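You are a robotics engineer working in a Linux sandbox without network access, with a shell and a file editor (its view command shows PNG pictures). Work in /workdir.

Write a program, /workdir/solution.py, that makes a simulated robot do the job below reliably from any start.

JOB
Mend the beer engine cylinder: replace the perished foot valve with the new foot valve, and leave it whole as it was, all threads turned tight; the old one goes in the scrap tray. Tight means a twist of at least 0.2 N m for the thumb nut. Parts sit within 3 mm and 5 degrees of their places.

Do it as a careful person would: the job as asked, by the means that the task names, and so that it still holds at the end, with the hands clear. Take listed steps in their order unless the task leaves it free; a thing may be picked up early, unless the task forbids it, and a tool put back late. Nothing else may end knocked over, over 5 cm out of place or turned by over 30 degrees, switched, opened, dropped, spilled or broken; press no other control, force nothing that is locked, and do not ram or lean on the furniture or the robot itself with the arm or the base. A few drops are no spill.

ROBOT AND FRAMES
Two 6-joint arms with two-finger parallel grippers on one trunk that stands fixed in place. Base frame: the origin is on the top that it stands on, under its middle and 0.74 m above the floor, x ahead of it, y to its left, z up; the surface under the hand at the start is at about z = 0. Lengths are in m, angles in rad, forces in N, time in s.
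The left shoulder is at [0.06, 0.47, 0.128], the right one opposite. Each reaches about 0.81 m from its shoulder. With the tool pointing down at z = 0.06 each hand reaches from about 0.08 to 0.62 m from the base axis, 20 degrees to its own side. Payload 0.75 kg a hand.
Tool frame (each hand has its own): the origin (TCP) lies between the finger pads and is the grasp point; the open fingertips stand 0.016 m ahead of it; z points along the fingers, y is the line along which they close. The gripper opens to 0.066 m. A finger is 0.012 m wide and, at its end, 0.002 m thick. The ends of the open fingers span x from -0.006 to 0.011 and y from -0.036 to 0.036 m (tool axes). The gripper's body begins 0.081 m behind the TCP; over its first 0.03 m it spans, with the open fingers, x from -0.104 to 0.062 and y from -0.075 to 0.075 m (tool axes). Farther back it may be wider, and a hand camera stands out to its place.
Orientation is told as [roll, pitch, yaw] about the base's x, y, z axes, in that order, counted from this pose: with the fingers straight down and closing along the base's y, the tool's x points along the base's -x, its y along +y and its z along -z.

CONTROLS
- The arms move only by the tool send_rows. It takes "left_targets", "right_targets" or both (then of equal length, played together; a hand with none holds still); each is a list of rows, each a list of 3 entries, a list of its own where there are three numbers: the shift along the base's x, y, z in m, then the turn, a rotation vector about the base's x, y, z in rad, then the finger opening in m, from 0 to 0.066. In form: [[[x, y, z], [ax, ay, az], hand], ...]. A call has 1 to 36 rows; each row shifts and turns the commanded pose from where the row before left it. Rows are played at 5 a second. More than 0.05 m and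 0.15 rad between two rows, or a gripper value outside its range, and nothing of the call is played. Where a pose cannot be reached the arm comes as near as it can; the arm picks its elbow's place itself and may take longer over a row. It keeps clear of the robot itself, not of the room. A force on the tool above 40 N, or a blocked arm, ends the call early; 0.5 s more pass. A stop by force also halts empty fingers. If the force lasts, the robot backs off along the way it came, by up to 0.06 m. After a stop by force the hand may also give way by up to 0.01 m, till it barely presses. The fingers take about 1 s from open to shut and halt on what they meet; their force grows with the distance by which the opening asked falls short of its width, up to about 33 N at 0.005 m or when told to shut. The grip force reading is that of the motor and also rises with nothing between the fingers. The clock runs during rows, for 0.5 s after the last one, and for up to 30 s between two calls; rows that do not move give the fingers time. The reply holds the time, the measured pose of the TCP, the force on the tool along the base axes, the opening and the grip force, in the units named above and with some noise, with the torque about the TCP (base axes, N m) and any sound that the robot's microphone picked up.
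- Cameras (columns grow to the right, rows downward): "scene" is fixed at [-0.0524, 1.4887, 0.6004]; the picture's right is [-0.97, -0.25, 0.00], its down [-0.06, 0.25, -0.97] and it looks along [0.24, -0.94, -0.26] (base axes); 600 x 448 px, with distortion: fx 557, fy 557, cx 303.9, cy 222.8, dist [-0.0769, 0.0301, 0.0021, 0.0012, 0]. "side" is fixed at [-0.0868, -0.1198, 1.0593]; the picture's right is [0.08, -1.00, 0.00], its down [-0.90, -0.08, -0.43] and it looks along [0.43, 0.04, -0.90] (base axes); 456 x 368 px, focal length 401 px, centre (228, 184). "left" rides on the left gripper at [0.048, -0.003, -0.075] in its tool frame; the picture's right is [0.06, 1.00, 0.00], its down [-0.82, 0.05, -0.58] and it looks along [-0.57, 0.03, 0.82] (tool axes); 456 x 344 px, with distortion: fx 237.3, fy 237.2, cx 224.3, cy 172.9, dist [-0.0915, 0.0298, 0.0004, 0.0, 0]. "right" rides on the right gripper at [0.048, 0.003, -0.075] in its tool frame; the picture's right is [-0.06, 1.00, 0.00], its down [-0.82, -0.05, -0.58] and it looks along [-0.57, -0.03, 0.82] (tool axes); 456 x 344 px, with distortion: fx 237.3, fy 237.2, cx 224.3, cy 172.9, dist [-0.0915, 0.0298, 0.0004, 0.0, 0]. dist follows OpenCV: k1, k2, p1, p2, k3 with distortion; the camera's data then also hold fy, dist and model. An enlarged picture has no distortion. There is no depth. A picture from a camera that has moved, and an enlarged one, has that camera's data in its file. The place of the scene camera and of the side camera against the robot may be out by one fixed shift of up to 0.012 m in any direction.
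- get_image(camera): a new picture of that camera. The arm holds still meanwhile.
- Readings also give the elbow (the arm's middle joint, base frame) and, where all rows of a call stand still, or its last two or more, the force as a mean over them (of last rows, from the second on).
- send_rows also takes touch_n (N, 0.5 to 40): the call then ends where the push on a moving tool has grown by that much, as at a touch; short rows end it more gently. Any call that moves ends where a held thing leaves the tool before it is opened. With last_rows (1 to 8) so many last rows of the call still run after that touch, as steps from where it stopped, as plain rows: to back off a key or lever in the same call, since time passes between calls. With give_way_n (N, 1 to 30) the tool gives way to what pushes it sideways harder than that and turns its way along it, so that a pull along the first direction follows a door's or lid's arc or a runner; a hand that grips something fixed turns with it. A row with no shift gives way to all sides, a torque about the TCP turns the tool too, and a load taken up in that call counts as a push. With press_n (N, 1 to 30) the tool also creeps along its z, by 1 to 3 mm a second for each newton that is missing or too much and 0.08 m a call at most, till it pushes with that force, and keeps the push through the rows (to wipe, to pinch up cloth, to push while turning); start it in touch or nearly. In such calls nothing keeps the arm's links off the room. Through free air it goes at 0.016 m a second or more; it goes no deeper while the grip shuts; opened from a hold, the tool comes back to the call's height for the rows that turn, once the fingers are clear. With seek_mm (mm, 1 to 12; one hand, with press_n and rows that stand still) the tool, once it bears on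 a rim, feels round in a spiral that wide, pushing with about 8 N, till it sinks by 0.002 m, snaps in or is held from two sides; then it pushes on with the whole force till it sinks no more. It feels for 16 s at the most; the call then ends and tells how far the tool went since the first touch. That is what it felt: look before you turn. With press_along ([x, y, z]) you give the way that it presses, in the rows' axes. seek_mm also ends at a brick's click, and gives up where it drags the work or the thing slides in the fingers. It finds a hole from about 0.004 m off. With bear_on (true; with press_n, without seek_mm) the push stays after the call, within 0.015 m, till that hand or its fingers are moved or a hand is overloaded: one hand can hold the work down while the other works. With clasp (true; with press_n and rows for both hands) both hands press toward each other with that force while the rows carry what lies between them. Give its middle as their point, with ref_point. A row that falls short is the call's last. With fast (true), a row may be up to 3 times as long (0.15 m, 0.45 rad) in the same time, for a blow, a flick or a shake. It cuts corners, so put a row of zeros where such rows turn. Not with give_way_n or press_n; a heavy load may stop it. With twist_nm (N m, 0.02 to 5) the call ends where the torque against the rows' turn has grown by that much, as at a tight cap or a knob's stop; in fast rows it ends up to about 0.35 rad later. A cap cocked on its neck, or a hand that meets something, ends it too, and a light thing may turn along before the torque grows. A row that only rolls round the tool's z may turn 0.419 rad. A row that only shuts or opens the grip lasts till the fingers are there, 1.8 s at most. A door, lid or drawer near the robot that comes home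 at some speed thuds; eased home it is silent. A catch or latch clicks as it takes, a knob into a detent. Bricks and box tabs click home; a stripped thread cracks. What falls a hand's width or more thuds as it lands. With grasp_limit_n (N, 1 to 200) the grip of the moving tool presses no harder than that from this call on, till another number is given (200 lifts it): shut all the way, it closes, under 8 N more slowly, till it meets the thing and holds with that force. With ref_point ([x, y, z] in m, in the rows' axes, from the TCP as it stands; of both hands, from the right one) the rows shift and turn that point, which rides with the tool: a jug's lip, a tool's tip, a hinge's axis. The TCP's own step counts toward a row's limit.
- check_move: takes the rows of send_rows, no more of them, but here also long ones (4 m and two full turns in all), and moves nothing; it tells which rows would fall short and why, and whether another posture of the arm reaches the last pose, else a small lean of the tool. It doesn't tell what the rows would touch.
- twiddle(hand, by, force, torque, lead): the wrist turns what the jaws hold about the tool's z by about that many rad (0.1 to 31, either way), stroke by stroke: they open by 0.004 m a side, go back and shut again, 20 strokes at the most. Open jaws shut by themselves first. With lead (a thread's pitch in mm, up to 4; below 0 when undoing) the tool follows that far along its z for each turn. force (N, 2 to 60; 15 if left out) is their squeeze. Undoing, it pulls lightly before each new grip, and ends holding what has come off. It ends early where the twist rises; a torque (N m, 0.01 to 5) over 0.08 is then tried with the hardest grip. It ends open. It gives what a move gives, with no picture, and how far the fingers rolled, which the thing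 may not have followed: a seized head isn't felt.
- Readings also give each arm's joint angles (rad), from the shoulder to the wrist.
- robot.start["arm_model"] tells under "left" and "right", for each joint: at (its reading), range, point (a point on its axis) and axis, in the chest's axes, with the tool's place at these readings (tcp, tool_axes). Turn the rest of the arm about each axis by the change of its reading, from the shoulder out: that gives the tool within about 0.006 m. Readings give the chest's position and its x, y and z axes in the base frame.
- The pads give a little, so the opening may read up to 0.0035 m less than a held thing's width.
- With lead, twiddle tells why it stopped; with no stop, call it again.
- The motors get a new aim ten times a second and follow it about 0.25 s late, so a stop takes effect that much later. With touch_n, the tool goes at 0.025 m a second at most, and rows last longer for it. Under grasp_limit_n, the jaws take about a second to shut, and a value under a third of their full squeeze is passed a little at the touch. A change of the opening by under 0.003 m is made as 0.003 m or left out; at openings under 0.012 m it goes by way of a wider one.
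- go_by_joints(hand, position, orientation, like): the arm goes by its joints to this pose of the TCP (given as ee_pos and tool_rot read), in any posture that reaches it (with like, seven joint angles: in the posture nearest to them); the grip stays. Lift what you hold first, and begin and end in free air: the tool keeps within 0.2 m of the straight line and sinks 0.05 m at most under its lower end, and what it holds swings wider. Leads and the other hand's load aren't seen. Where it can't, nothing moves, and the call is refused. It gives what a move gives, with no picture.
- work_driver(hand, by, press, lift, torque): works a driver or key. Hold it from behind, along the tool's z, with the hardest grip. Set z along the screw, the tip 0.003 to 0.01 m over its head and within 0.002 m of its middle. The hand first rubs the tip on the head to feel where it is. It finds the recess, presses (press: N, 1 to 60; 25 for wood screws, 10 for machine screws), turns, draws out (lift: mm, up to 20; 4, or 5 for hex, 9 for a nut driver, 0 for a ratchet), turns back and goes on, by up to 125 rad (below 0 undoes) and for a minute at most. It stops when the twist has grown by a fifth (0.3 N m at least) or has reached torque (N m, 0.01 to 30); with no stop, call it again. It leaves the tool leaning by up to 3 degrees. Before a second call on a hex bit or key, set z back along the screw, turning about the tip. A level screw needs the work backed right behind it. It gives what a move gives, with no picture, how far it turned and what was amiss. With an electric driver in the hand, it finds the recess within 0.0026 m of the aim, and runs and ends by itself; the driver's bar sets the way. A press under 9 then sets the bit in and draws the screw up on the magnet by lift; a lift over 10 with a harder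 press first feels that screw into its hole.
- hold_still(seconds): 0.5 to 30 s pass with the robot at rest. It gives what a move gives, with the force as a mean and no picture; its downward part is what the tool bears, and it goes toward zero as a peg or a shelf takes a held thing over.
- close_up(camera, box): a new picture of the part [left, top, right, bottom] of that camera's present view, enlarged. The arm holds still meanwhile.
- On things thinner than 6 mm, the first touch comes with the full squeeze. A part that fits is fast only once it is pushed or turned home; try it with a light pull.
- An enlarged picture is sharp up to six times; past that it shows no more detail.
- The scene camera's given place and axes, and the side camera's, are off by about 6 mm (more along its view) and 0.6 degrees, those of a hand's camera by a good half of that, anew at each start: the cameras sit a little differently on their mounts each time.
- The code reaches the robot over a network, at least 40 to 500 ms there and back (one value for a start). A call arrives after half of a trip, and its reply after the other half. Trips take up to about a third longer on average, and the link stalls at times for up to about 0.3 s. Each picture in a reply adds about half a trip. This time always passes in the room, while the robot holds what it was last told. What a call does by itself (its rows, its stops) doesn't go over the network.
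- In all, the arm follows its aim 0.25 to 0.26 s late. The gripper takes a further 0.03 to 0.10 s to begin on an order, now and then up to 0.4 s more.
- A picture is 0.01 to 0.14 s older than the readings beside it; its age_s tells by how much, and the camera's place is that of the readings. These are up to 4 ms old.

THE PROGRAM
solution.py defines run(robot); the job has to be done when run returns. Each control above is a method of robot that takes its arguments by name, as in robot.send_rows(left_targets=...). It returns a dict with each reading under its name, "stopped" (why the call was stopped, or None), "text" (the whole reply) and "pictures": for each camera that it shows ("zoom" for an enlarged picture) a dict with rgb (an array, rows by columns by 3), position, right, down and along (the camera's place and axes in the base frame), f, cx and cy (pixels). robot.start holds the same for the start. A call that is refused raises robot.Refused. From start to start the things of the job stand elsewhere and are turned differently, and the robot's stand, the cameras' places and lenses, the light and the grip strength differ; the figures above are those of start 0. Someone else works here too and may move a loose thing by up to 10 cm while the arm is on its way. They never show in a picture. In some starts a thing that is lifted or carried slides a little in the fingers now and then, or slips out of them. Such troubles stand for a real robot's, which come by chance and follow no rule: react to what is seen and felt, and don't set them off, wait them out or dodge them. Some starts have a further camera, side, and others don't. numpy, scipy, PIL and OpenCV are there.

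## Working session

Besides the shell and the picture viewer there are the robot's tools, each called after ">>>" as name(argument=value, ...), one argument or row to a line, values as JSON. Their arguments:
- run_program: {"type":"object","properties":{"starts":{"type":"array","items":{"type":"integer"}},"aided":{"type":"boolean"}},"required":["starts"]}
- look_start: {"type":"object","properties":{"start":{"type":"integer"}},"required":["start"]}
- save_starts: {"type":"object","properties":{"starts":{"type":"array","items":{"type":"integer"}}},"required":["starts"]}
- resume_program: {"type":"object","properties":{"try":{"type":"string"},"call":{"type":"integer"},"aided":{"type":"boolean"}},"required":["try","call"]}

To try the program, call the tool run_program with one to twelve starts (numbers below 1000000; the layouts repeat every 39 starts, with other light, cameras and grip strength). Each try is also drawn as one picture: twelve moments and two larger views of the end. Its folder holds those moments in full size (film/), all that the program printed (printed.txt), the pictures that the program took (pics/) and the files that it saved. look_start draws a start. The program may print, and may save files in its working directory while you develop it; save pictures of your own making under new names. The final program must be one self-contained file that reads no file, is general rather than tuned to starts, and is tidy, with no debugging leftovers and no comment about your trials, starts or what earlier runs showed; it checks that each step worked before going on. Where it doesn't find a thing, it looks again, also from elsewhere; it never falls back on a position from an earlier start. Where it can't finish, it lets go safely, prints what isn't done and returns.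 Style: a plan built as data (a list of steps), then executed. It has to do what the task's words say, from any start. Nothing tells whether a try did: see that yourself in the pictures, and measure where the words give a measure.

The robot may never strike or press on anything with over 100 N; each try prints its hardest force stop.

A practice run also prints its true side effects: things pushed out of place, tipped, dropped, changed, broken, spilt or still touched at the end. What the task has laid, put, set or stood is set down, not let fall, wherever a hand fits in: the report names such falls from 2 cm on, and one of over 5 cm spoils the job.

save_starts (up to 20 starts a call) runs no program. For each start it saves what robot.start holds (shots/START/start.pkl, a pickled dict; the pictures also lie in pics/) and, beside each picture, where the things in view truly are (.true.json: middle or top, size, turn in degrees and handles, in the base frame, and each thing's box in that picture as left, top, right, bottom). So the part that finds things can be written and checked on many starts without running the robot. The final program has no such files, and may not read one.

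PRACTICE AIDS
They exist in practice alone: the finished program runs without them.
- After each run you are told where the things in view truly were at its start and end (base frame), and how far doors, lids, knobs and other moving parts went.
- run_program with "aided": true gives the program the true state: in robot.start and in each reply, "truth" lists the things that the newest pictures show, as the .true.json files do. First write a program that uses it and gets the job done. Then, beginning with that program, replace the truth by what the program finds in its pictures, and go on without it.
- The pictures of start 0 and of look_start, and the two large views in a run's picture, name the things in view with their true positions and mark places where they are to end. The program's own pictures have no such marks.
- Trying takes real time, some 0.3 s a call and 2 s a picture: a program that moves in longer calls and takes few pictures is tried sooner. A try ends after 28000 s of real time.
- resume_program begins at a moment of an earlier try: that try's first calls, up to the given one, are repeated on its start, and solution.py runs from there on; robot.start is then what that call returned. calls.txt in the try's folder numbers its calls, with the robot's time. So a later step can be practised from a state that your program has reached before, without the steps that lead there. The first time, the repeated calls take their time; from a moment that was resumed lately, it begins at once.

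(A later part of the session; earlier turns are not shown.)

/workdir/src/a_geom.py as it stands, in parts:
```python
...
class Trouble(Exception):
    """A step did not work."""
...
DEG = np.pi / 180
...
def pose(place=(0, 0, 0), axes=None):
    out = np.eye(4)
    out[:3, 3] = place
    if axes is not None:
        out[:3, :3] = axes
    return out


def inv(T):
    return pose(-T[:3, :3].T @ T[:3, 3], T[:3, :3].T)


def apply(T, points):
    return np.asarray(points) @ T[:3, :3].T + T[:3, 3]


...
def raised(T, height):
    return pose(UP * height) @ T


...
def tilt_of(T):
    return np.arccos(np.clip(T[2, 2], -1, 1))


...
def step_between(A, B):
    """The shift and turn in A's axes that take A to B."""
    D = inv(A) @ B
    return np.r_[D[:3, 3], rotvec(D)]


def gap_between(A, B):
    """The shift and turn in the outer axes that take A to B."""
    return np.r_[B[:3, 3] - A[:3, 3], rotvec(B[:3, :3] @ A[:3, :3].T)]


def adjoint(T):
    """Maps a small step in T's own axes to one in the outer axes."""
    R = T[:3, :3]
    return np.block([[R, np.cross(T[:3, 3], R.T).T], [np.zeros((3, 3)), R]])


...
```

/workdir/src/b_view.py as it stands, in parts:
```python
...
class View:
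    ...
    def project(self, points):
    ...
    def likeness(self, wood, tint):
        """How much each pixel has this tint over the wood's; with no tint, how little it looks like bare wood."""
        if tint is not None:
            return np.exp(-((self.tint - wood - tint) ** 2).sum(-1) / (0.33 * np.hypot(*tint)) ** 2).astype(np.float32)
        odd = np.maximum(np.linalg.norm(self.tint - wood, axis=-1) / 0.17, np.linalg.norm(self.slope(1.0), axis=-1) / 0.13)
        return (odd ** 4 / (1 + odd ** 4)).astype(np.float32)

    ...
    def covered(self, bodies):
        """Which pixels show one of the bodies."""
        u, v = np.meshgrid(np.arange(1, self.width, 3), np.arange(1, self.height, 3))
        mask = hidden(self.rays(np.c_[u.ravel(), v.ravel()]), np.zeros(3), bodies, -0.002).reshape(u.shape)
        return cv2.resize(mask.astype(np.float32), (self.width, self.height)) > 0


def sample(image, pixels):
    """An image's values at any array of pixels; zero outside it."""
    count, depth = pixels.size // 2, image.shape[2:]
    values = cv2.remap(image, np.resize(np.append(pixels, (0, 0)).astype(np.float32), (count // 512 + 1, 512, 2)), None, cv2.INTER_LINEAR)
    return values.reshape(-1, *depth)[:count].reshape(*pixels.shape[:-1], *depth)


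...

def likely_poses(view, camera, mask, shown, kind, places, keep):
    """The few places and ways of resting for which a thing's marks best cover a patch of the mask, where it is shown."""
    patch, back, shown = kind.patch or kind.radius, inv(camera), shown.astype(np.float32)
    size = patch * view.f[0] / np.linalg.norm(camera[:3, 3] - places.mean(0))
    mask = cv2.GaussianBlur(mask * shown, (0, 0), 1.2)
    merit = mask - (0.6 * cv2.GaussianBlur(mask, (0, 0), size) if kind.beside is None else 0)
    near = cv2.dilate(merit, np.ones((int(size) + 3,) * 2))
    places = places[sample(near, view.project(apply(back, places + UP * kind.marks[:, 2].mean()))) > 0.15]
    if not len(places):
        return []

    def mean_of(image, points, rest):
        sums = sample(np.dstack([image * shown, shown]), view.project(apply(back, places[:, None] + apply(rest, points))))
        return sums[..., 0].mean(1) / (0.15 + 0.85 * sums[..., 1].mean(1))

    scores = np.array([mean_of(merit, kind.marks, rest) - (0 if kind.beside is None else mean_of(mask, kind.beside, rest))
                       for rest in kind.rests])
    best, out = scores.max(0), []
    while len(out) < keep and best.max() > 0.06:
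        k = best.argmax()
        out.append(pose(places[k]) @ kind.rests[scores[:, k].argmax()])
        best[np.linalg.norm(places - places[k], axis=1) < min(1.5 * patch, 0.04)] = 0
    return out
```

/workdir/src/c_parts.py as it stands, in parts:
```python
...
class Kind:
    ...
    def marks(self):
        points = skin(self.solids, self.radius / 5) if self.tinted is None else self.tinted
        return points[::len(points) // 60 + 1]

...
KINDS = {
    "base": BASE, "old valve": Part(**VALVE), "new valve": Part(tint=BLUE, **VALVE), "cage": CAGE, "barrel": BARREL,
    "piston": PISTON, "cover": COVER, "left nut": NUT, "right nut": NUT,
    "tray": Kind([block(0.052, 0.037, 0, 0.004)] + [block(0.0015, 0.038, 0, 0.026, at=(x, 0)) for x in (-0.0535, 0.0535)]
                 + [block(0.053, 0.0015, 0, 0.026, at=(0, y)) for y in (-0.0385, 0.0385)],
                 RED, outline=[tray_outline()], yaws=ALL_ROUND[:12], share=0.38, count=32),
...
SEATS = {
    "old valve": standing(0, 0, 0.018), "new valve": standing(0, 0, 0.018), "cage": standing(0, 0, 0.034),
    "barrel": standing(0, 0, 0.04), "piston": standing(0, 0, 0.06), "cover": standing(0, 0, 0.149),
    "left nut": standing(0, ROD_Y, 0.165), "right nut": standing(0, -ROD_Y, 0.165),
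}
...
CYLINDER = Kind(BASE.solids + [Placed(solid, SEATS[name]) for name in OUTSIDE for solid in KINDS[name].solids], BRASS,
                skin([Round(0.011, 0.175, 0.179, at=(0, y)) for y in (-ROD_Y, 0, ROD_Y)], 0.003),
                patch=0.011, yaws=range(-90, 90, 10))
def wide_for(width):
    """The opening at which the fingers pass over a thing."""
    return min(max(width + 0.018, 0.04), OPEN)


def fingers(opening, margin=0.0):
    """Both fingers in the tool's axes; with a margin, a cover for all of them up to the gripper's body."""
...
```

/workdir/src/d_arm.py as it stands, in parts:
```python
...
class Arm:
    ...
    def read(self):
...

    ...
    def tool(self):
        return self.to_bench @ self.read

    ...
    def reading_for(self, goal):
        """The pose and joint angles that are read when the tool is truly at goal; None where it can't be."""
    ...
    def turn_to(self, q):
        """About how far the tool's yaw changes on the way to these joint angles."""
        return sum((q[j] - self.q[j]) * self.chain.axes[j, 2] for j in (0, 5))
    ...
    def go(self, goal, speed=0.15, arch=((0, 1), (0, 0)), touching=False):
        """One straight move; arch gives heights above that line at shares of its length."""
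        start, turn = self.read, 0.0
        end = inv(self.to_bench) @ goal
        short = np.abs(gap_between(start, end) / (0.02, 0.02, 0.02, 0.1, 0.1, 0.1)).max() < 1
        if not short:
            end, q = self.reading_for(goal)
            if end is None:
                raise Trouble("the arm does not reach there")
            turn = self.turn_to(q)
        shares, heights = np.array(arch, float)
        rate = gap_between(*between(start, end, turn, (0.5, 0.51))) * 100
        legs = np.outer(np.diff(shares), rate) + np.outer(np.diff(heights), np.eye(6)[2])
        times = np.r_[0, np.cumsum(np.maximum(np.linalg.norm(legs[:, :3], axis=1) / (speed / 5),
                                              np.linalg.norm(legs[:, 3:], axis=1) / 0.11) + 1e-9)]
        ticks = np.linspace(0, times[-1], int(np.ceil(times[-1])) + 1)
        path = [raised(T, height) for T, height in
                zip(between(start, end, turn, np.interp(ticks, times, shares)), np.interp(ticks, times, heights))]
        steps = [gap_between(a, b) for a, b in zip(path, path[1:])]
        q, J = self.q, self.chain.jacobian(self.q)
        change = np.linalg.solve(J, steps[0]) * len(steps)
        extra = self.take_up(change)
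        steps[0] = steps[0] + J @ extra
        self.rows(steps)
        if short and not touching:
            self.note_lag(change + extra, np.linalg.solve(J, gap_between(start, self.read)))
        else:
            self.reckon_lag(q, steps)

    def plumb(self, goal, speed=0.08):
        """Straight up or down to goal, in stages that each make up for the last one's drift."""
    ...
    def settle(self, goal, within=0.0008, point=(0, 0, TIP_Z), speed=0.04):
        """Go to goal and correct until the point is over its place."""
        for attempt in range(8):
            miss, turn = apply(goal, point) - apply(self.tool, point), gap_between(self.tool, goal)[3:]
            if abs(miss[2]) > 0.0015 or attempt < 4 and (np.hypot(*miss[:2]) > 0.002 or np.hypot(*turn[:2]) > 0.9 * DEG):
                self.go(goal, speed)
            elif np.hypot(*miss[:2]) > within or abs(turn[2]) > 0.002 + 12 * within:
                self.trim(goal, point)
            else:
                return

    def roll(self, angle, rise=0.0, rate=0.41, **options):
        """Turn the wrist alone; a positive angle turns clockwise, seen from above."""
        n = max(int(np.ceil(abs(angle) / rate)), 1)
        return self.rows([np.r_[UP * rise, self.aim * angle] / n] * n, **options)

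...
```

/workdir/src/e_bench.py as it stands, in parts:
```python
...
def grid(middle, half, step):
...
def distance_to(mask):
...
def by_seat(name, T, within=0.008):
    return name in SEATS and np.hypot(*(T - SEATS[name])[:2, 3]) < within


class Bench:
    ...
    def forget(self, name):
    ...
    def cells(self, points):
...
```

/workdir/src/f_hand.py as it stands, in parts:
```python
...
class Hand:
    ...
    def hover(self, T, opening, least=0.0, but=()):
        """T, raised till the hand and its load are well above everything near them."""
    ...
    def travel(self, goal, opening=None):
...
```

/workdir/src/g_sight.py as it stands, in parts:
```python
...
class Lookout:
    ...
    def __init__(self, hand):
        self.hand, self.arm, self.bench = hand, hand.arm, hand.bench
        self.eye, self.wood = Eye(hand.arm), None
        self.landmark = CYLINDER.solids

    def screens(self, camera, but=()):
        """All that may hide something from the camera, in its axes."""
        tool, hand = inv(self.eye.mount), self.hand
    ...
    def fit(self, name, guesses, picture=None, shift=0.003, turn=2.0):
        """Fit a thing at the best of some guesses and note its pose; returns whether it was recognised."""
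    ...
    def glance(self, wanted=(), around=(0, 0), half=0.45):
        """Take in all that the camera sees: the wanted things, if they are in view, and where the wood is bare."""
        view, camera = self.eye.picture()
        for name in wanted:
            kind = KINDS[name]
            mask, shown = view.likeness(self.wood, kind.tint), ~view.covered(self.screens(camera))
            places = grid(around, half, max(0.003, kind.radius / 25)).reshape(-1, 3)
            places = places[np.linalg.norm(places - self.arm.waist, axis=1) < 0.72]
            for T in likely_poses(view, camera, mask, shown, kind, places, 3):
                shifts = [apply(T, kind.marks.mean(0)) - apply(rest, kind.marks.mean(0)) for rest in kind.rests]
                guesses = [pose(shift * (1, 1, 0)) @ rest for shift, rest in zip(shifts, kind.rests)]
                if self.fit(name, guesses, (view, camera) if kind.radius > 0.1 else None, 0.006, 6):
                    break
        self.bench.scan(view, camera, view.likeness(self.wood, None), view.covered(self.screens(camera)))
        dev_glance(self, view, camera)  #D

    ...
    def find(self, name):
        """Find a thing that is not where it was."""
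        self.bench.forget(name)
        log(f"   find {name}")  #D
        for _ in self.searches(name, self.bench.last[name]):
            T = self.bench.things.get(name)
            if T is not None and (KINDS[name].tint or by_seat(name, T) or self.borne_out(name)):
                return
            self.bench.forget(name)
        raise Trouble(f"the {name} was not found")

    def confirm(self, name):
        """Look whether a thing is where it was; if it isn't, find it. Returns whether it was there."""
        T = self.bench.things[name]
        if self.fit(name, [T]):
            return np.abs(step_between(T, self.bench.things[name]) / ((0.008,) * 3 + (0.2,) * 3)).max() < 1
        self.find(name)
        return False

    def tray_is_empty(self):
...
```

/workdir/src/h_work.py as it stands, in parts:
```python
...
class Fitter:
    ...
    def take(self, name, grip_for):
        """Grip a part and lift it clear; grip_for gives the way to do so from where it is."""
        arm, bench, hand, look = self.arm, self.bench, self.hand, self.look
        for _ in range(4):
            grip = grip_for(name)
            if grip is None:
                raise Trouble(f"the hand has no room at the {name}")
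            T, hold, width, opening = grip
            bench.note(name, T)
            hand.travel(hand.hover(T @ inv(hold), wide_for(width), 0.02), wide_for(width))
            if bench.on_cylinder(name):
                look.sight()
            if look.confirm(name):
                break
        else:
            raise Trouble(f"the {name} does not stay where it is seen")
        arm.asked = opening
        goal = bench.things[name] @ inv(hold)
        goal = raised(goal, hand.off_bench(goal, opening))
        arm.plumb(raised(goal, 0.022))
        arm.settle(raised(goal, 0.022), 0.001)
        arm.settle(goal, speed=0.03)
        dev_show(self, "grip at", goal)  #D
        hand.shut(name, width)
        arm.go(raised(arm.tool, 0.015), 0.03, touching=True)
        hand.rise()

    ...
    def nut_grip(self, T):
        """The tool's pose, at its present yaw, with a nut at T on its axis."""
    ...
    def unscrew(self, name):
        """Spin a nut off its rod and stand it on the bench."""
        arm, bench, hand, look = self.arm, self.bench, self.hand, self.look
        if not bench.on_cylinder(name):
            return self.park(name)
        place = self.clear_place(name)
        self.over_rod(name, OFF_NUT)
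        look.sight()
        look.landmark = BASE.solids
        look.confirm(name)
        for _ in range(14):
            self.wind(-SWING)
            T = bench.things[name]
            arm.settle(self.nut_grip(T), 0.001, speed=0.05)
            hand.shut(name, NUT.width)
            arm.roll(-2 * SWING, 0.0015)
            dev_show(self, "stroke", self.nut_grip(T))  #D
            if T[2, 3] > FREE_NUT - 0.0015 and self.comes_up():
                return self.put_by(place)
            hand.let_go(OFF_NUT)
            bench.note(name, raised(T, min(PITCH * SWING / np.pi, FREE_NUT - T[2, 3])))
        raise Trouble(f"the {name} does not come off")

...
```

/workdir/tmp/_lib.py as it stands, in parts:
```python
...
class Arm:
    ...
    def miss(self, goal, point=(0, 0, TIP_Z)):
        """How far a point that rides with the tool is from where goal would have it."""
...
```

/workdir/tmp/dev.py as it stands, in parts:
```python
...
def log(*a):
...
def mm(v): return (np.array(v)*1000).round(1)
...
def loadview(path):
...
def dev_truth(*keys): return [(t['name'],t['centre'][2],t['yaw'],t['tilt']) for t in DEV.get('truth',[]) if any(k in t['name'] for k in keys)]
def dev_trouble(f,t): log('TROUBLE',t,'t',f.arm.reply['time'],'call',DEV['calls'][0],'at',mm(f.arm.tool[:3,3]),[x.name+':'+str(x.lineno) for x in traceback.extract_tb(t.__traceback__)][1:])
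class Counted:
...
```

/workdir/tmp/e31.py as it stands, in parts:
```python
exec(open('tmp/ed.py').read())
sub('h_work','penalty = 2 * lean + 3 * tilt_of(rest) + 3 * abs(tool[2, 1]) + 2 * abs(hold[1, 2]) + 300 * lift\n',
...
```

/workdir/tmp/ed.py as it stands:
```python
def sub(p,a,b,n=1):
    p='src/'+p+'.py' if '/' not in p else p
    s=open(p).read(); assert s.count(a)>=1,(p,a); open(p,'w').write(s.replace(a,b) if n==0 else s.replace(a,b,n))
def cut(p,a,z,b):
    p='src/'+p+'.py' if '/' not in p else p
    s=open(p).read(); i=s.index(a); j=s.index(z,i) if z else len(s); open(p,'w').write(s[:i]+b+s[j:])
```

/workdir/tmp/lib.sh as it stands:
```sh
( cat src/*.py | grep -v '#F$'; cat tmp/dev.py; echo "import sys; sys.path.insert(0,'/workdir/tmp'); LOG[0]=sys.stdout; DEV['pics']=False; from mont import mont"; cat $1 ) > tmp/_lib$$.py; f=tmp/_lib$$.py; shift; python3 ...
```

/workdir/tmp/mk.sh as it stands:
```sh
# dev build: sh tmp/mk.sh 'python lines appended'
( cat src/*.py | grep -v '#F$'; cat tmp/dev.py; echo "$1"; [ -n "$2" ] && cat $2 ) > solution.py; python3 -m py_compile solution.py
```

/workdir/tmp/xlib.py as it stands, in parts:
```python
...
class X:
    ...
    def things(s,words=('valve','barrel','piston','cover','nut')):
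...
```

View /workdir/tmp/m.png

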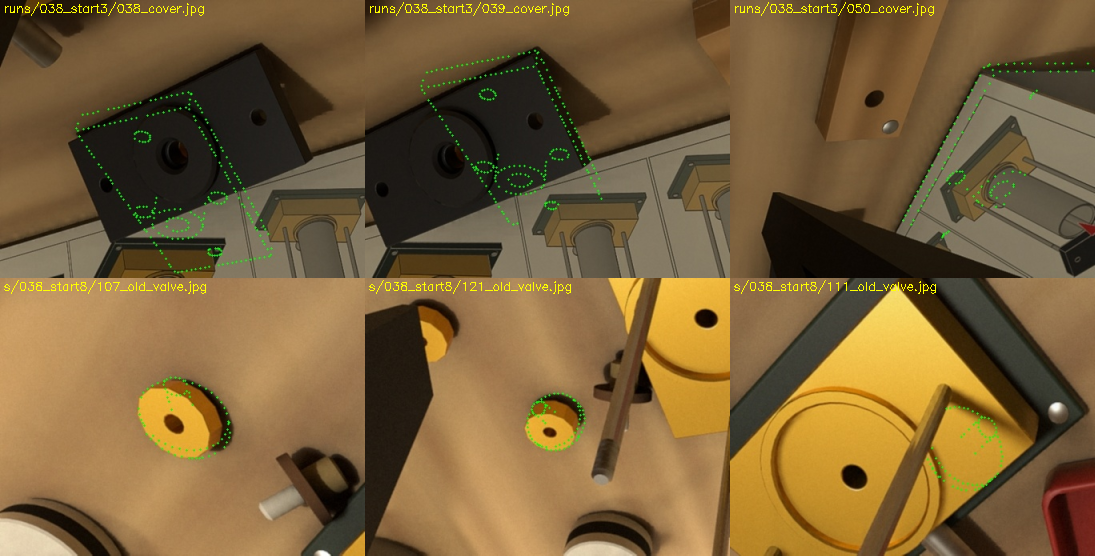

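View /workdir/tmp/m2.png

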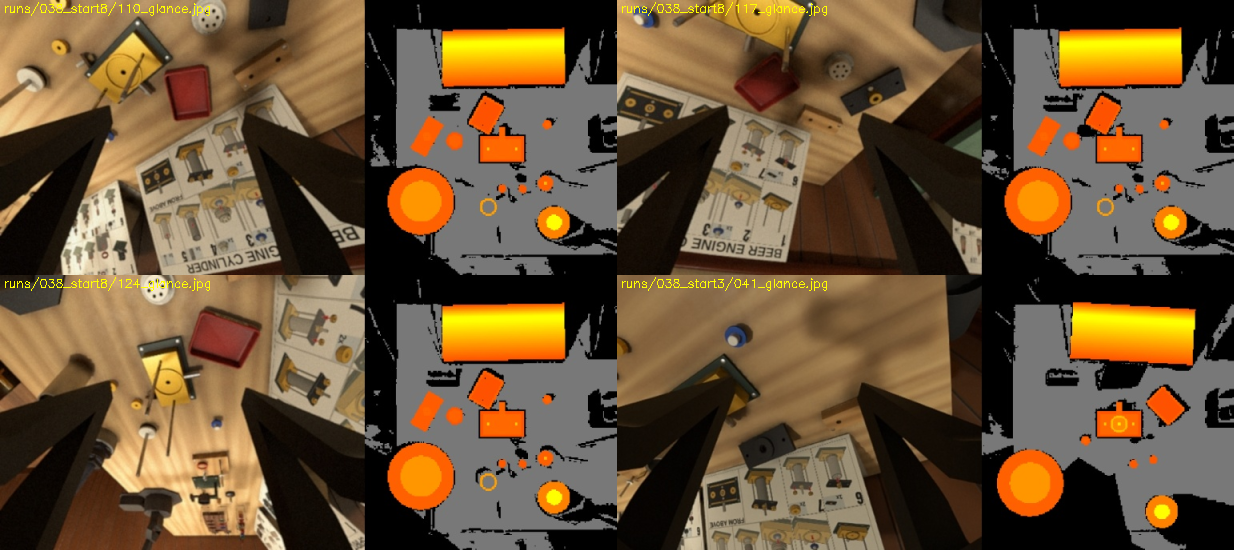

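```bash
cd /workdir; cat > tmp/af.sh <<'EOF'
# log after the Nth injected drop: sh tmp/af.sh RUN N LINES
awk -v n=$2 '/INJECTED/{k++} k>=n' runs/$1/log.txt | grep -v "glance\|_rack\|^      \[\|lowered" | head -${3:-20} | sed 's/  */ /g; s/\[ /[/g; s/ \]/]/g; s/ d \[.*\] at/ at/; s/ share//; s/(stopped.*one)//' | cut -c1-${4:-130}
EOF
sh tmp/af.sh 038_start77 2 22 170; sh tmp/af.sh 038_start9 2 22;  sh tmp/af.sh 038_start14 2 16
```

```text
INJECTED DROP cage
TROUBLE injected drop t 416.1 call 264 at [-66.6 -58.7 198.3] ['park:1723', 'put_by:1691', 'set_down:1664', 'travel:1272', 'reach:1268', 'go:955', 'dropping:2102']
 DROPPED cage [-66.5 -59.1 168.4]
 find cage
 [072_cage] 0.16/0.11 n 202 at [-56.3 -45.3 24.5] tilt 117.9 yaw 150.4
 [073_cage] 0.29/0.24 n 175 at [10.4 -317.5 33.8] tilt 104.3 yaw 60.6
 [074_cage] 0.17/0.16 n 71 at [54.7 64.7 30.9] tilt 121.0 yaw -149.5
 [075_cage] 0.29/0.24 n 237 at [82.1 -322.6 30.3] tilt 116.9 yaw -0.2
 [077_cage] 0.28/0.28 n 216 at [-1.5 -44.8 80.2] tilt 112.0 yaw -89.8
 [078_cage] 0.16/0.14 n 208 at [-56.7 -46.8 24.6] tilt 114.4 yaw 149.5
 [079_cage] 0.17/0.15 n 187 at [-45.5 35.7 34.3] tilt 118.4 yaw -30.2
 [080_cage] 0.44/0.44 n 290 at [-105.7 92.1 24.4] tilt 112.5 yaw 59.9
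 [082_cage] 0.15/0.12 n 281 at [-109.7 77.4 30.5] tilt 113.4 yaw 54.1
 [083_cage] 0.10/0.09 n 310 at [-106.1 97.4 24.2] tilt 109.8 yaw 56.7
 [084_cage] 0.02/0.02 n 276 at [-107.7 91.5 28.4] tilt 117.2 yaw 59.6
 [085_cage] 0.09/0.08 n 302 at [-103.6 90.9 24.9] tilt 109.3 yaw 66.2
 [086_cage] 0.00/0.00 n 0 at [-10.3 -34.1 61.9] tilt 114.0 yaw 150.0
 [087_cage] 0.02/0.02 n 261 at [-66.3 -59.7 28.] tilt 113.9 yaw -149.9
 [088_cage] 0.25/0.22 n 140 at [11.5 -337.1 34.1] tilt 179.1 yaw -179.9
 [089_cage] 0.26/0.16 n 80 at [-380.7 159.9 34.6] tilt 111.1 yaw -149.2
 [090_cage] 0.58/0.42 n 100 at [-196.9 23.1 36.] tilt 120.5 yaw 4.2
 [092_cage] 0.69/0.61 n 129 at [4.1 1.4 54.7] tilt 150.0 yaw 53.8
INJECTED DROP old valve
TROUBLE injected drop t 435.6 call 278 at [51.1 -76.6 207.2] ['scrap:1747', 'in_tray:1730', '<genexpr>:1326', 'stand_off:1322', 'r
 DROPPED old valve [52.9 -79.6 166.6]
 find old valve
 [063_old_valve] 0.41/0.36 n 86 at [48.1 -99.6 14.9] tilt 97.3 yaw 30.4
 [064_old_valve] 0.26/0.25 n 110 at [78.3 -321. 27.1] tilt 133.5 yaw -154.6
 [065_old_valve] 0.27/0.26 n 117 at [-97.5 -110.1 3.6] tilt 48.5 yaw 31.5
 [066_old_valve] 0.28/0.21 n 89 at [-85.2 -137.7 29.8] tilt 123.6 yaw 148.8
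 [068_old_valve] 0.20/0.19 n 143 at [10.1 -25.1 56.9] tilt 127.9 yaw 123.1
 [069_old_valve] 0.27/0.21 n 130 at [51.3 -103.4 29.3] tilt 130.6 yaw 57.4
 [070_old_valve] 0.30/0.29 n 130 at [72.8 -90.9 11.1] tilt 61.7 yaw 2.3
 [071_old_valve] 0.29/0.25 n 100 at [80.2 -313.3 28.6] tilt 139.5 yaw 146.6
 [072_old_valve] 0.26/0.24 n 70 at [9.2 -69.1 4.7] tilt 73.9 yaw -0.2
 [073_old_valve] 0.22/0.21 n 105 at [76. -330. 20.4] tilt 116.9 yaw 151.3
 [075_old_valve] 0.75/0.73 n 168 at [12.3 -14.3 32.6] tilt 0.5 yaw -0.1
 [076_old_valve] 0.80/0.79 n 210 at [12.8 -15.4 33.] tilt 0.2 yaw -0.1
 [077_tray] 0.77/0.66 n 69 at [88. -144.2 0.] tilt 0.0 yaw 115.4
 [078_old_valve] 0.00/0.00 n 0 at [12.8 -15.4 33.] tilt 0.2 yaw -0.1
 find old valve
 [079_old_valve] 0.76/0.75 n 216 at [12.9 -15.5 33.8] tilt 0.2 yaw -0.4
 [080_old_valve] 0.73/0.70 n 212 at [12.8 -15. 32.6] tilt 0.4 yaw -0.4
 choose room 0.012 yaw -162.3 lean [-12.5 40.3] at [17.9 -13.6 71.8]
INJECTED DROP old valve
TROUBLE injected drop t 440.2 call 295 at [47.1 -167.5 199.7] ['scrap:1747', 'in_tray:1730', '<genexpr>:1326', 'stand_off:1322', '
 DROPPED old valve [48.7 -170. 158.4]
 find old valve
 [058_old_valve] 0.52/0.49 n 188 at [63.4 -162.4 3.6] tilt 60.3 yaw 120.1
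 [059_old_valve] 0.46/0.40 n 198 at [63.4 -162.1 2.5] tilt 59.3 yaw 120.7
 [060_tray] 0.80/0.77 n 67 at [76.7 -227.5 -0.] tilt 0.0 yaw 91.8
 [061_old_valve] 0.40/0.35 n 208 at [63.4 -161.7 4.1] tilt 60.0 yaw 118.1
 choose room 0.001 yaw -70.7 lean [-15.6 -22.3] at [51.7 -147.9 25.5]
 [066_old_valve] 0.54/0.52 n 147 at [63.1 -162.3 3.1] tilt 60.6 yaw 118.6
 grip at t=486 off [-0.8 1.2 -1.6] [0.2 0.3 0.2] F [-1.3, 2.0, 0.6] Tz 0.01 o 35.5 q5 0.12
 shut on old valve: 21.8
 [067_tray] 0.78/0.72 n 47 at [77.1 -228.1 -0.] tilt 0.0 yaw 92.6
 choose room 0.012 yaw -28.6 lean [-10.2 -6.3] at [76.7 -226.3 31.2]
 [068_held] 0.45/0.38 n 240 at [-6.8 -0.3 28.8] tilt 153.4 yaw -15.3
TROUBLE the old valve has swung in the fingers t 496.2 call 333 at [78.7 -224.6 74.6] ['scrap:1751', 'set_down:1667']
```

```bash
cd /workdir; sh tmp/af.sh 038_start77 2 44 190 | tail -22; sh tmp/af.sh 038_start9 2 34 | tail -12; ls runs/038_start77/09[2-9]*.jpg runs/038_start77/10*.jpg | xargs -n1 basename | tr '\n' ' '
```

```text
 [090_cage] 0.58/0.42 n 100 at [-196.9 23.1 36.] tilt 120.5 yaw 4.2
 [092_cage] 0.69/0.61 n 129 at [4.1 1.4 54.7] tilt 150.0 yaw 53.8
 choose room 0.001 yaw -163.2 lean [-5.2 -49.] at [-7.2 0.4 62.2]
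 [098_cage] 0.49/0.45 n 274 at [-3.5 1. 51.3] tilt 158.4 yaw 51.6
 STOP stopped in row 1 (left hand): the force on the tool passed its limit at 45 N (the readings are from after the stop); the commanded pose is now the measured one
TROUBLE the arm was stopped  t 531.8 call 316 at [-15.9 -0.4 58.6] ['park:1719', 'stand_up:1708', 'take_anyhow:1700', 'take:1648', 'settle:982', 'go:955', 'dropping:2103', 'rows:886']
 via [-12.3 -15.4 133.]
 choose room 0.001 yaw -128.9 lean [-2.8 2.3] at [-5.7 -1.6 59.6]
 [105_cage] 0.76/0.68 n 195 at [1.5 2. 47.3] tilt 160.9 yaw 52.3
 STOP stopped in row 1 (left hand): the force on the tool passed its limit at 41 N (the readings are from after the stop); the commanded pose is now the measured one
TROUBLE the arm was stopped  t 574.7 call 347 at [-0.5 0.6 57.7] ['park:1719', 'stand_up:1708', 'take_anyhow:1700', 'take:1648', 'settle:982', 'go:955', 'dropping:2103', 'rows:886']
 choose room 0.001 yaw 62.9 lean [-34.5 24.8] at [6. 9.4 55.6]
 [112_cage] 0.70/0.60 n 247 at [2. 1.9 49.8] tilt 166.0 yaw 52.5
 STOP stopped in row 3 (left hand): the force on the tool passed its limit at 46 N (the readings are from after the stop); the commanded pose is now the measured one
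TROUBLE the arm was stopped  t 607.3 call 365 at [5.5 6.4 111.6] ['park:1719', 'stand_up:1708', 'take_anyhow:1700', 'take:1646', 'plumb:965', 'go:955', 'dropping:2103', 'rows:886']
 choose room 0.001 yaw 48.6 lean [5.4 -0.5] at [3.3 2.7 63.]
 [119_cage] 0.70/0.64 n 225 at [-1.7 -1.4 46.9] tilt 172.2 yaw 52.8
 STOP stopped in row 3 (left hand): the force on the tool passed its limit at 52 N (the readings are from after the stop); the commanded pose is now the measured one
TROUBLE the arm was stopped  t 636.7 call 382 at [6.4 -3.9 97.3] ['park:1719', 'stand_up:1708', 'take_anyhow:1700', 'take:1647', 'settle:982', 'go:955', 'dropping:2103', 'rows:886']
TROUBLE the hand has no room at the cage t 648.0 call 395 at [-28.8 69.1 205.7] ['park:1719', 'stand_up:1708', 'take_anyhow:1700', 'take:1633']
TROUBLE the hand has no room at the cage t 666.3 call 404 at [-28.3 68.5 205.8] ['park:1719', 'stand_up:1708', 'take_anyhow:1700', 'take:1633']
TROUBLE the hand has no room at the cage t 684.2 call 413 at [-26.7 68.7 206.4] ['park:1719', 'stand_up:1708', 'take_anyhow:1700', 'take:1633']
 [085_old_valve] 0.00/0.00 n 0 at [12.8 -15. 32.6] tilt 0.4 yaw -0.4
 find old valve
 [086_old_valve] 0.74/0.73 n 230 at [12.8 -15.5 33.9] tilt 0.2 yaw -0.5
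 [087_old_valve] 0.73/0.71 n 211 at [12.8 -15.1 32.6] tilt 0.5 yaw -0.5
 choose room 0.012 yaw -162.4 lean [-12.6 40.5] at [18. -13.6 71.7]
 [088_old_valve] 0.00/0.00 n 0 at [12.8 -15.1 32.6] tilt 0.5 yaw -0.5
 find old valve
 [089_old_valve] 0.77/0.76 n 229 at [12.8 -15.2 34.2] tilt 0.2 yaw -0.5
 [090_old_valve] 0.75/0.72 n 212 at [12.9 -15.2 32.5] tilt 0.3 yaw -0.5
 choose room 0.012 yaw -162.5 lean [-12.6 40.4] at [18. -13.7 71.7]
 [091_old_valve] 0.00/0.00 n 0 at [12.8 -15.2 32.5] tilt 0.3 yaw -0.5
 find old valve
092_cage.jpg 093_glance.jpg 094_rack.jpg 095_rack.jpg 096_rack.jpg 097_glance.jpg 098_cage.jpg 099_glance.jpg 100_glance.jpg 101_rack.jpg 102_rack.jpg 103_rack.jpg 104_glance.jpg 105_cage.jpg 106_glance.jpg 107_glance.jpg 108_rack.jpg 109_rack.jpg 
```

```bash
cd /workdir; a=runs/038_start77; python3 tmp/mont.py tmp/m.png 3 0.7 $a/090_cage.jpg $a/092_cage.jpg $a/105_cage.jpg $a/080_cage.jpg $a/119_cage.jpg runs/038_start9/085_old_valve.jpg
```

```text
(no output)
```

View /workdir/tmp/m.png

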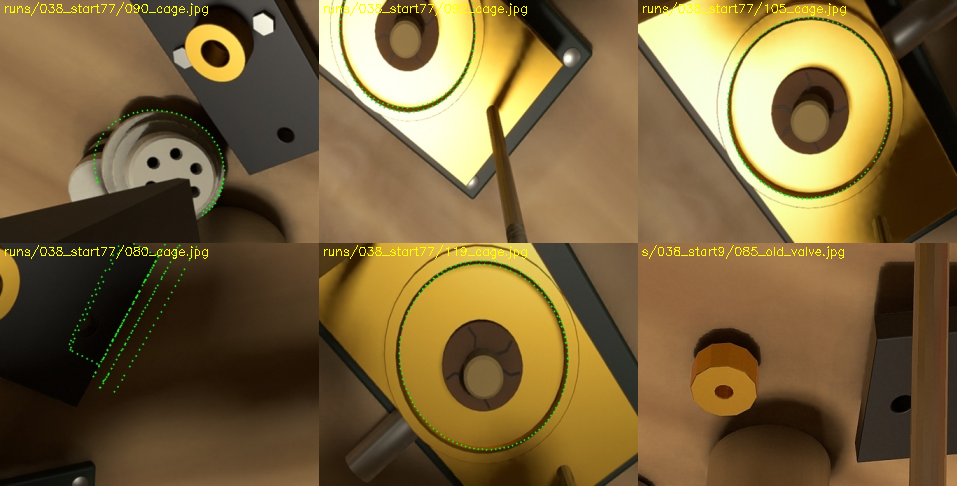

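```bash
cd /workdir; cat > tmp/e32.py <<'EOF'
exec(open('tmp/ed.py').read())
sub('e_bench','return name in SEATS and np.hypot(*(T - SEATS[name])[:2, 3]) < within','return name in SEATS and np.hypot(*(T - SEATS[name])[:2, 3]) < within and tilt_of(T) < 60 * DEG')
sub('d_arm','''        if not short:
            end, q = self.reading_for(goal)
            if end is None:
                raise Trouble("the arm does not reach there")
            turn = self.turn_to(q)
''','''        read, q = (None, None) if short else self.reading_for(goal)
        if q is not None:
            end, turn = read, self.turn_to(q)
''')
sub('d_arm','''            if abs(miss[2]) > 0.0015 or attempt < 4''','''            if attempt > 1 and max(miss[2], below) < -0.003:
                raise Trouble("something is in the way of the hand")
            below = miss[2]
            if abs(below) > 0.0015 or attempt < 4''')
sub('d_arm','''        for attempt in range(8):
            miss, turn''','''        below = 0.0
        for attempt in range(8):
            miss, turn''')
sub('d_arm','''    def roll(self''','''    def descend(self, goal, within=0.0008):
        """Bring the open fingers down round a thing, having first lined them up above it."""
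        above = raised(goal, 0.022)
        if self.tool[2, 3] > goal[2, 3] + 0.009:
            self.plumb(above)
            self.settle(above, 0.001)
        self.settle(goal, within, speed=0.03)

    def roll(self''')
sub('h_work','arm.settle(self.nut_grip(T), 0.001, speed=0.05)','arm.descend(self.nut_grip(T), 0.001)',0)
sub('h_work','''        arm.plumb(raised(goal, 0.022))
        arm.settle(raised(goal, 0.022), 0.001)
        arm.settle(goal, speed=0.03)
''','''        arm.descend(goal)
''')
sub('h_work','''            hand.travel(hand.hover(T @ inv(hold), wide_for(width), 0.02), wide_for(width))
''','''            above = hand.hover(T @ inv(hold), wide_for(width), 0.02)
            hand.travel(above, wide_for(width))
''')
sub('h_work','''        arm.asked = opening
''','''        if np.abs(gap_between(arm.tool, above) / ((0.015,) * 3 + (0.1,) * 3)).max() > 1:
            hand.travel(above, wide_for(width))
        arm.asked = opening
''')
sub('g_sight','''        if self.fit(name, [T]):
            return np.abs(step_between(T, self.bench.things[name]) / ((0.008,) * 3 + (0.2,) * 3)).max() < 1
        self.find(name)
        return False
''','''        if not self.fit(name, [T]):
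            self.find(name)
        return close(T, self.bench.things[name], 0.008, 0.2)
''')
sub('h_work','if np.abs(gap_between(arm.tool, above) / ((0.015,) * 3 + (0.1,) * 3)).max() > 1:','if not close(arm.tool, above, 0.015, 0.1):')
sub('d_arm','short = np.abs(gap_between(start, end) / (0.02, 0.02, 0.02, 0.1, 0.1, 0.1)).max() < 1','short = close(start, end, 0.02, 0.1)')
sub('a_geom','def adjoint(T):','''def close(A, B, shift, turn):
    return np.abs(gap_between(A, B) / np.repeat((shift, turn), 3)).max() < 1


def adjoint(T):''')
sub('tmp/dev.py',"for x in traceback.extract_tb(t.__traceback__)][1:])","for x in traceback.extract_tb(t.__traceback__)][1:]); DEV['nf']=DEV.get('nf',0)+('not found' in str(t))")
sub('g_sight','''        log(f"   find {name}")  #D
''','''        log(f"   find {name}")  #D
        if DEV.get('nf'): raise Trouble("dev: no more searching")  #D
''')
EOF
python3 tmp/e32.py; cat tmp/t27.py | head -30; cat > tmp/t42.py <<'EOF'
import glob
run,name,first,x,y=sys.argv[1:6]; name=name.replace('_',' '); true=np.array([float(x),float(y)])/1000; kind=KINDS[name]
for p in [p for p in sorted(glob.glob(f'/workdir/runs/{run}/???_glance.pkl')) if int(p.split('/')[-1][:3])>=int(first)][:12]:
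    v,k=loadview(p); cam=k['camera']
    bodies=[(fingers(k['opening'],0.0007),inv(k['mount']))]+[(KINDS[n].solids,inv(cam)@T) for n,T in k['things'].items()]
    mask,shown=v.likeness(k['wood'],kind.tint),~v.covered(bodies)
    places=grid((0,0),0.4,0.003).reshape(-1,3); places=places[np.linalg.norm(places-k['waist'],axis=1)<0.72]
    Ts=likely_poses(v,cam,mask,shown,kind,places,30); M=np.array([apply(T,kind.middle)[:2] for T in Ts]); d=np.linalg.norm(M-true,axis=1)
    px=v.project(apply(inv(cam),np.r_[true,0.012])); print(p[-14:-11],'shown',sample(shown.astype(np.float32),px),'rank',np.flatnonzero(d<0.015)[:1],mm(M[:4]).round().astype(int).tolist())
EOF
sh tmp/lib.sh tmp/t42.py 038_start8 old_valve 106 -58.6 -48
```

```text
import glob
class Stub: pass
def stub_look(k):
    L=object.__new__(Lookout); L.bench=Bench(); L.bench.things=dict(k['things']); L.wood=k['wood']
    L.arm=Stub(); L.arm.opening=k['opening']; L.eye=Stub(); L.eye.mount=k['mount']; L.hand=Hand(L.arm,L.bench)
    if k.get('held'): L.hand.held,L.hand.hold,L.hand.width=k['held'],k['hold'],KINDS[k['held']].width
    return L
if __name__=='__main__' and sys.argv[1:2]==['tray']:
  out=[]
  def dev_fit(tag,view,solids,T0,fit,others,tool=None,camera=None): out.append((fit,camera@fit.T,overlay(view,[(solids,fit.T)],others)))
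  for run in sorted(glob.glob('runs/030_*')):
    line=[]
    for f in sorted(glob.glob(run+'/*_tray.pkl'))[:14]:
        v,k=loadview(f); L=stub_look(k); L.bench.things.pop('tray',None); T=k['camera']@k['T0']
        ok=L.fit('tray',[pose(T[:3,3]*(1,1,0))@r for r in KINDS['tray'].rests],(v,k['camera']),0.006,6)
        fit,P,im=out[-1]; n=f.split('/')[-1][:3]; cv2.imwrite(f'/tmp/tr_{run[14:]}_{n}.png',im)
        line.append(f"{n}:{fit.share:.2f}/{fit.count}"+(f"({P[0,3]*1e3:.0f},{P[1,3]*1e3:.0f},{P[2,3]*1e3:.0f},{dg(yaw_of(P))%180:.0f})" if fit.share>0.4 else '')+('*' if ok else ''))
    print(run[9:],' '.join(line))
110 shown [1.] rank [5] [[-103, -58], [134, 167], [131, 98], [137, 236]]
117 shown [0.] rank [] [[50, 374], [134, 236], [248, 368], [56, 95]]
124 shown [0.] rank [] [[-97, -58], [2, -310], [-166, -271], [-373, -391]]
131 shown [0.] rank [] [[-340, 305], [-175, 80], [-325, 245], [200, 71]]
138 shown [1.] rank [21] [[-157, 74], [-100, -61], [-379, 173], [-388, -22]]
145 shown [1.] rank [5] [[-97, -172], [-97, -61], [140, 233], [185, 371]]
151 shown [0.] rank [] [[134, 167], [152, 89], [137, 233], [107, 113]]
155 shown [1.] rank [15] [[89, -310], [2, -307], [-94, -169], [68, 20]]
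159 shown [0.] rank [] [[-4, -304], [-4, -328], [-1, -283], [137, 164]]
163 shown [0.] rank [] [[83, -313], [5, -313], [26, -307], [62, -316]]
167 shown [1.] rank [10] [[-103, -61], [14, -307], [-7, -310], [-76, -277]]
171 shown [0.] rank [] [[44, 362], [149, 365], [-85, 374], [209, 29]]
```

```bash
cd /workdir; cat > tmp/e33.py <<'EOF'
exec(open('tmp/ed.py').read())
sub('b_view','''def likely_poses(view, camera, mask, shown, kind, places, keep):
    """The few places and ways of resting for which a thing's marks best cover a patch of the mask, where it is shown."""''',
'''def likely_poses(view, camera, mask, shown, kind, places, keep, hope=lambda places: 1.0):
    """The few places and ways of resting for which a thing's marks best cover a patch of the mask, where it is shown."""''')
sub('b_view','best, out = scores.max(0), []','best, out = scores.max(0) * hope(places), []')
sub('b_view','best.max() > 0.06','best.max() > 0.04')
sub('g_sight','''        self.landmark = CYLINDER.solids

''','''        self.landmark = CYLINDER.solids
        self.hopes = {name: np.ones(self.bench.bare.shape) for name in KINDS}

''')
sub('g_sight','''            kind = KINDS[name]
            mask, shown''','''            kind, hope = KINDS[name], self.hopes[name]
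            mask, shown''')
sub('g_sight','''            for T in likely_poses(view, camera, mask, shown, kind, places, 3):
                shifts = [apply(T, kind.marks.mean(0)) - apply(rest, kind.marks.mean(0)) for rest in kind.rests]
                guesses = [pose(shift * (1, 1, 0)) @ rest for shift, rest in zip(shifts, kind.rests)]
                if self.fit(name, guesses, (view, camera) if kind.radius > 0.1 else None, 0.006, 6):
                    break
''','''            for T in likely_poses(view, camera, mask, shown, kind, places, 3, lambda some: hope[self.bench.cells(some)]):
                spot = apply(T, kind.marks.mean(0)) * (1, 1, 0)
                guesses = [pose(spot - apply(rest, kind.marks.mean(0)) * (1, 1, 0)) @ rest for rest in kind.rests]
                if self.fit(name, guesses, (view, camera) if kind.radius > 0.1 else None, 0.006, 6):
                    break
                if not kind.tint:
                    hope[np.linalg.norm(self.bench.floor - spot, axis=-1) < 0.016] *= 0.5
''')
sub('g_sight','''"""Find a thing that is not where it was."""
        self.bench.forget(name)
''','''"""Find a thing that is not where it was; the likeliest places are those that were bare and are not yet tried."""
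        self.bench.forget(name)
        self.hopes[name] = np.where(distance_to(self.bench.bare) < 0.005, 1.0, 0.5)
''')
EOF
python3 tmp/e33.py; sh tmp/mk.sh 'LAST=99; SEED=1; POOL=[9,10,11,12,13,14,15]; NDROPS=2' tmp/drop.py; rm -rf runs/00* runs/01* runs/02*
```

```text
(no output)
```

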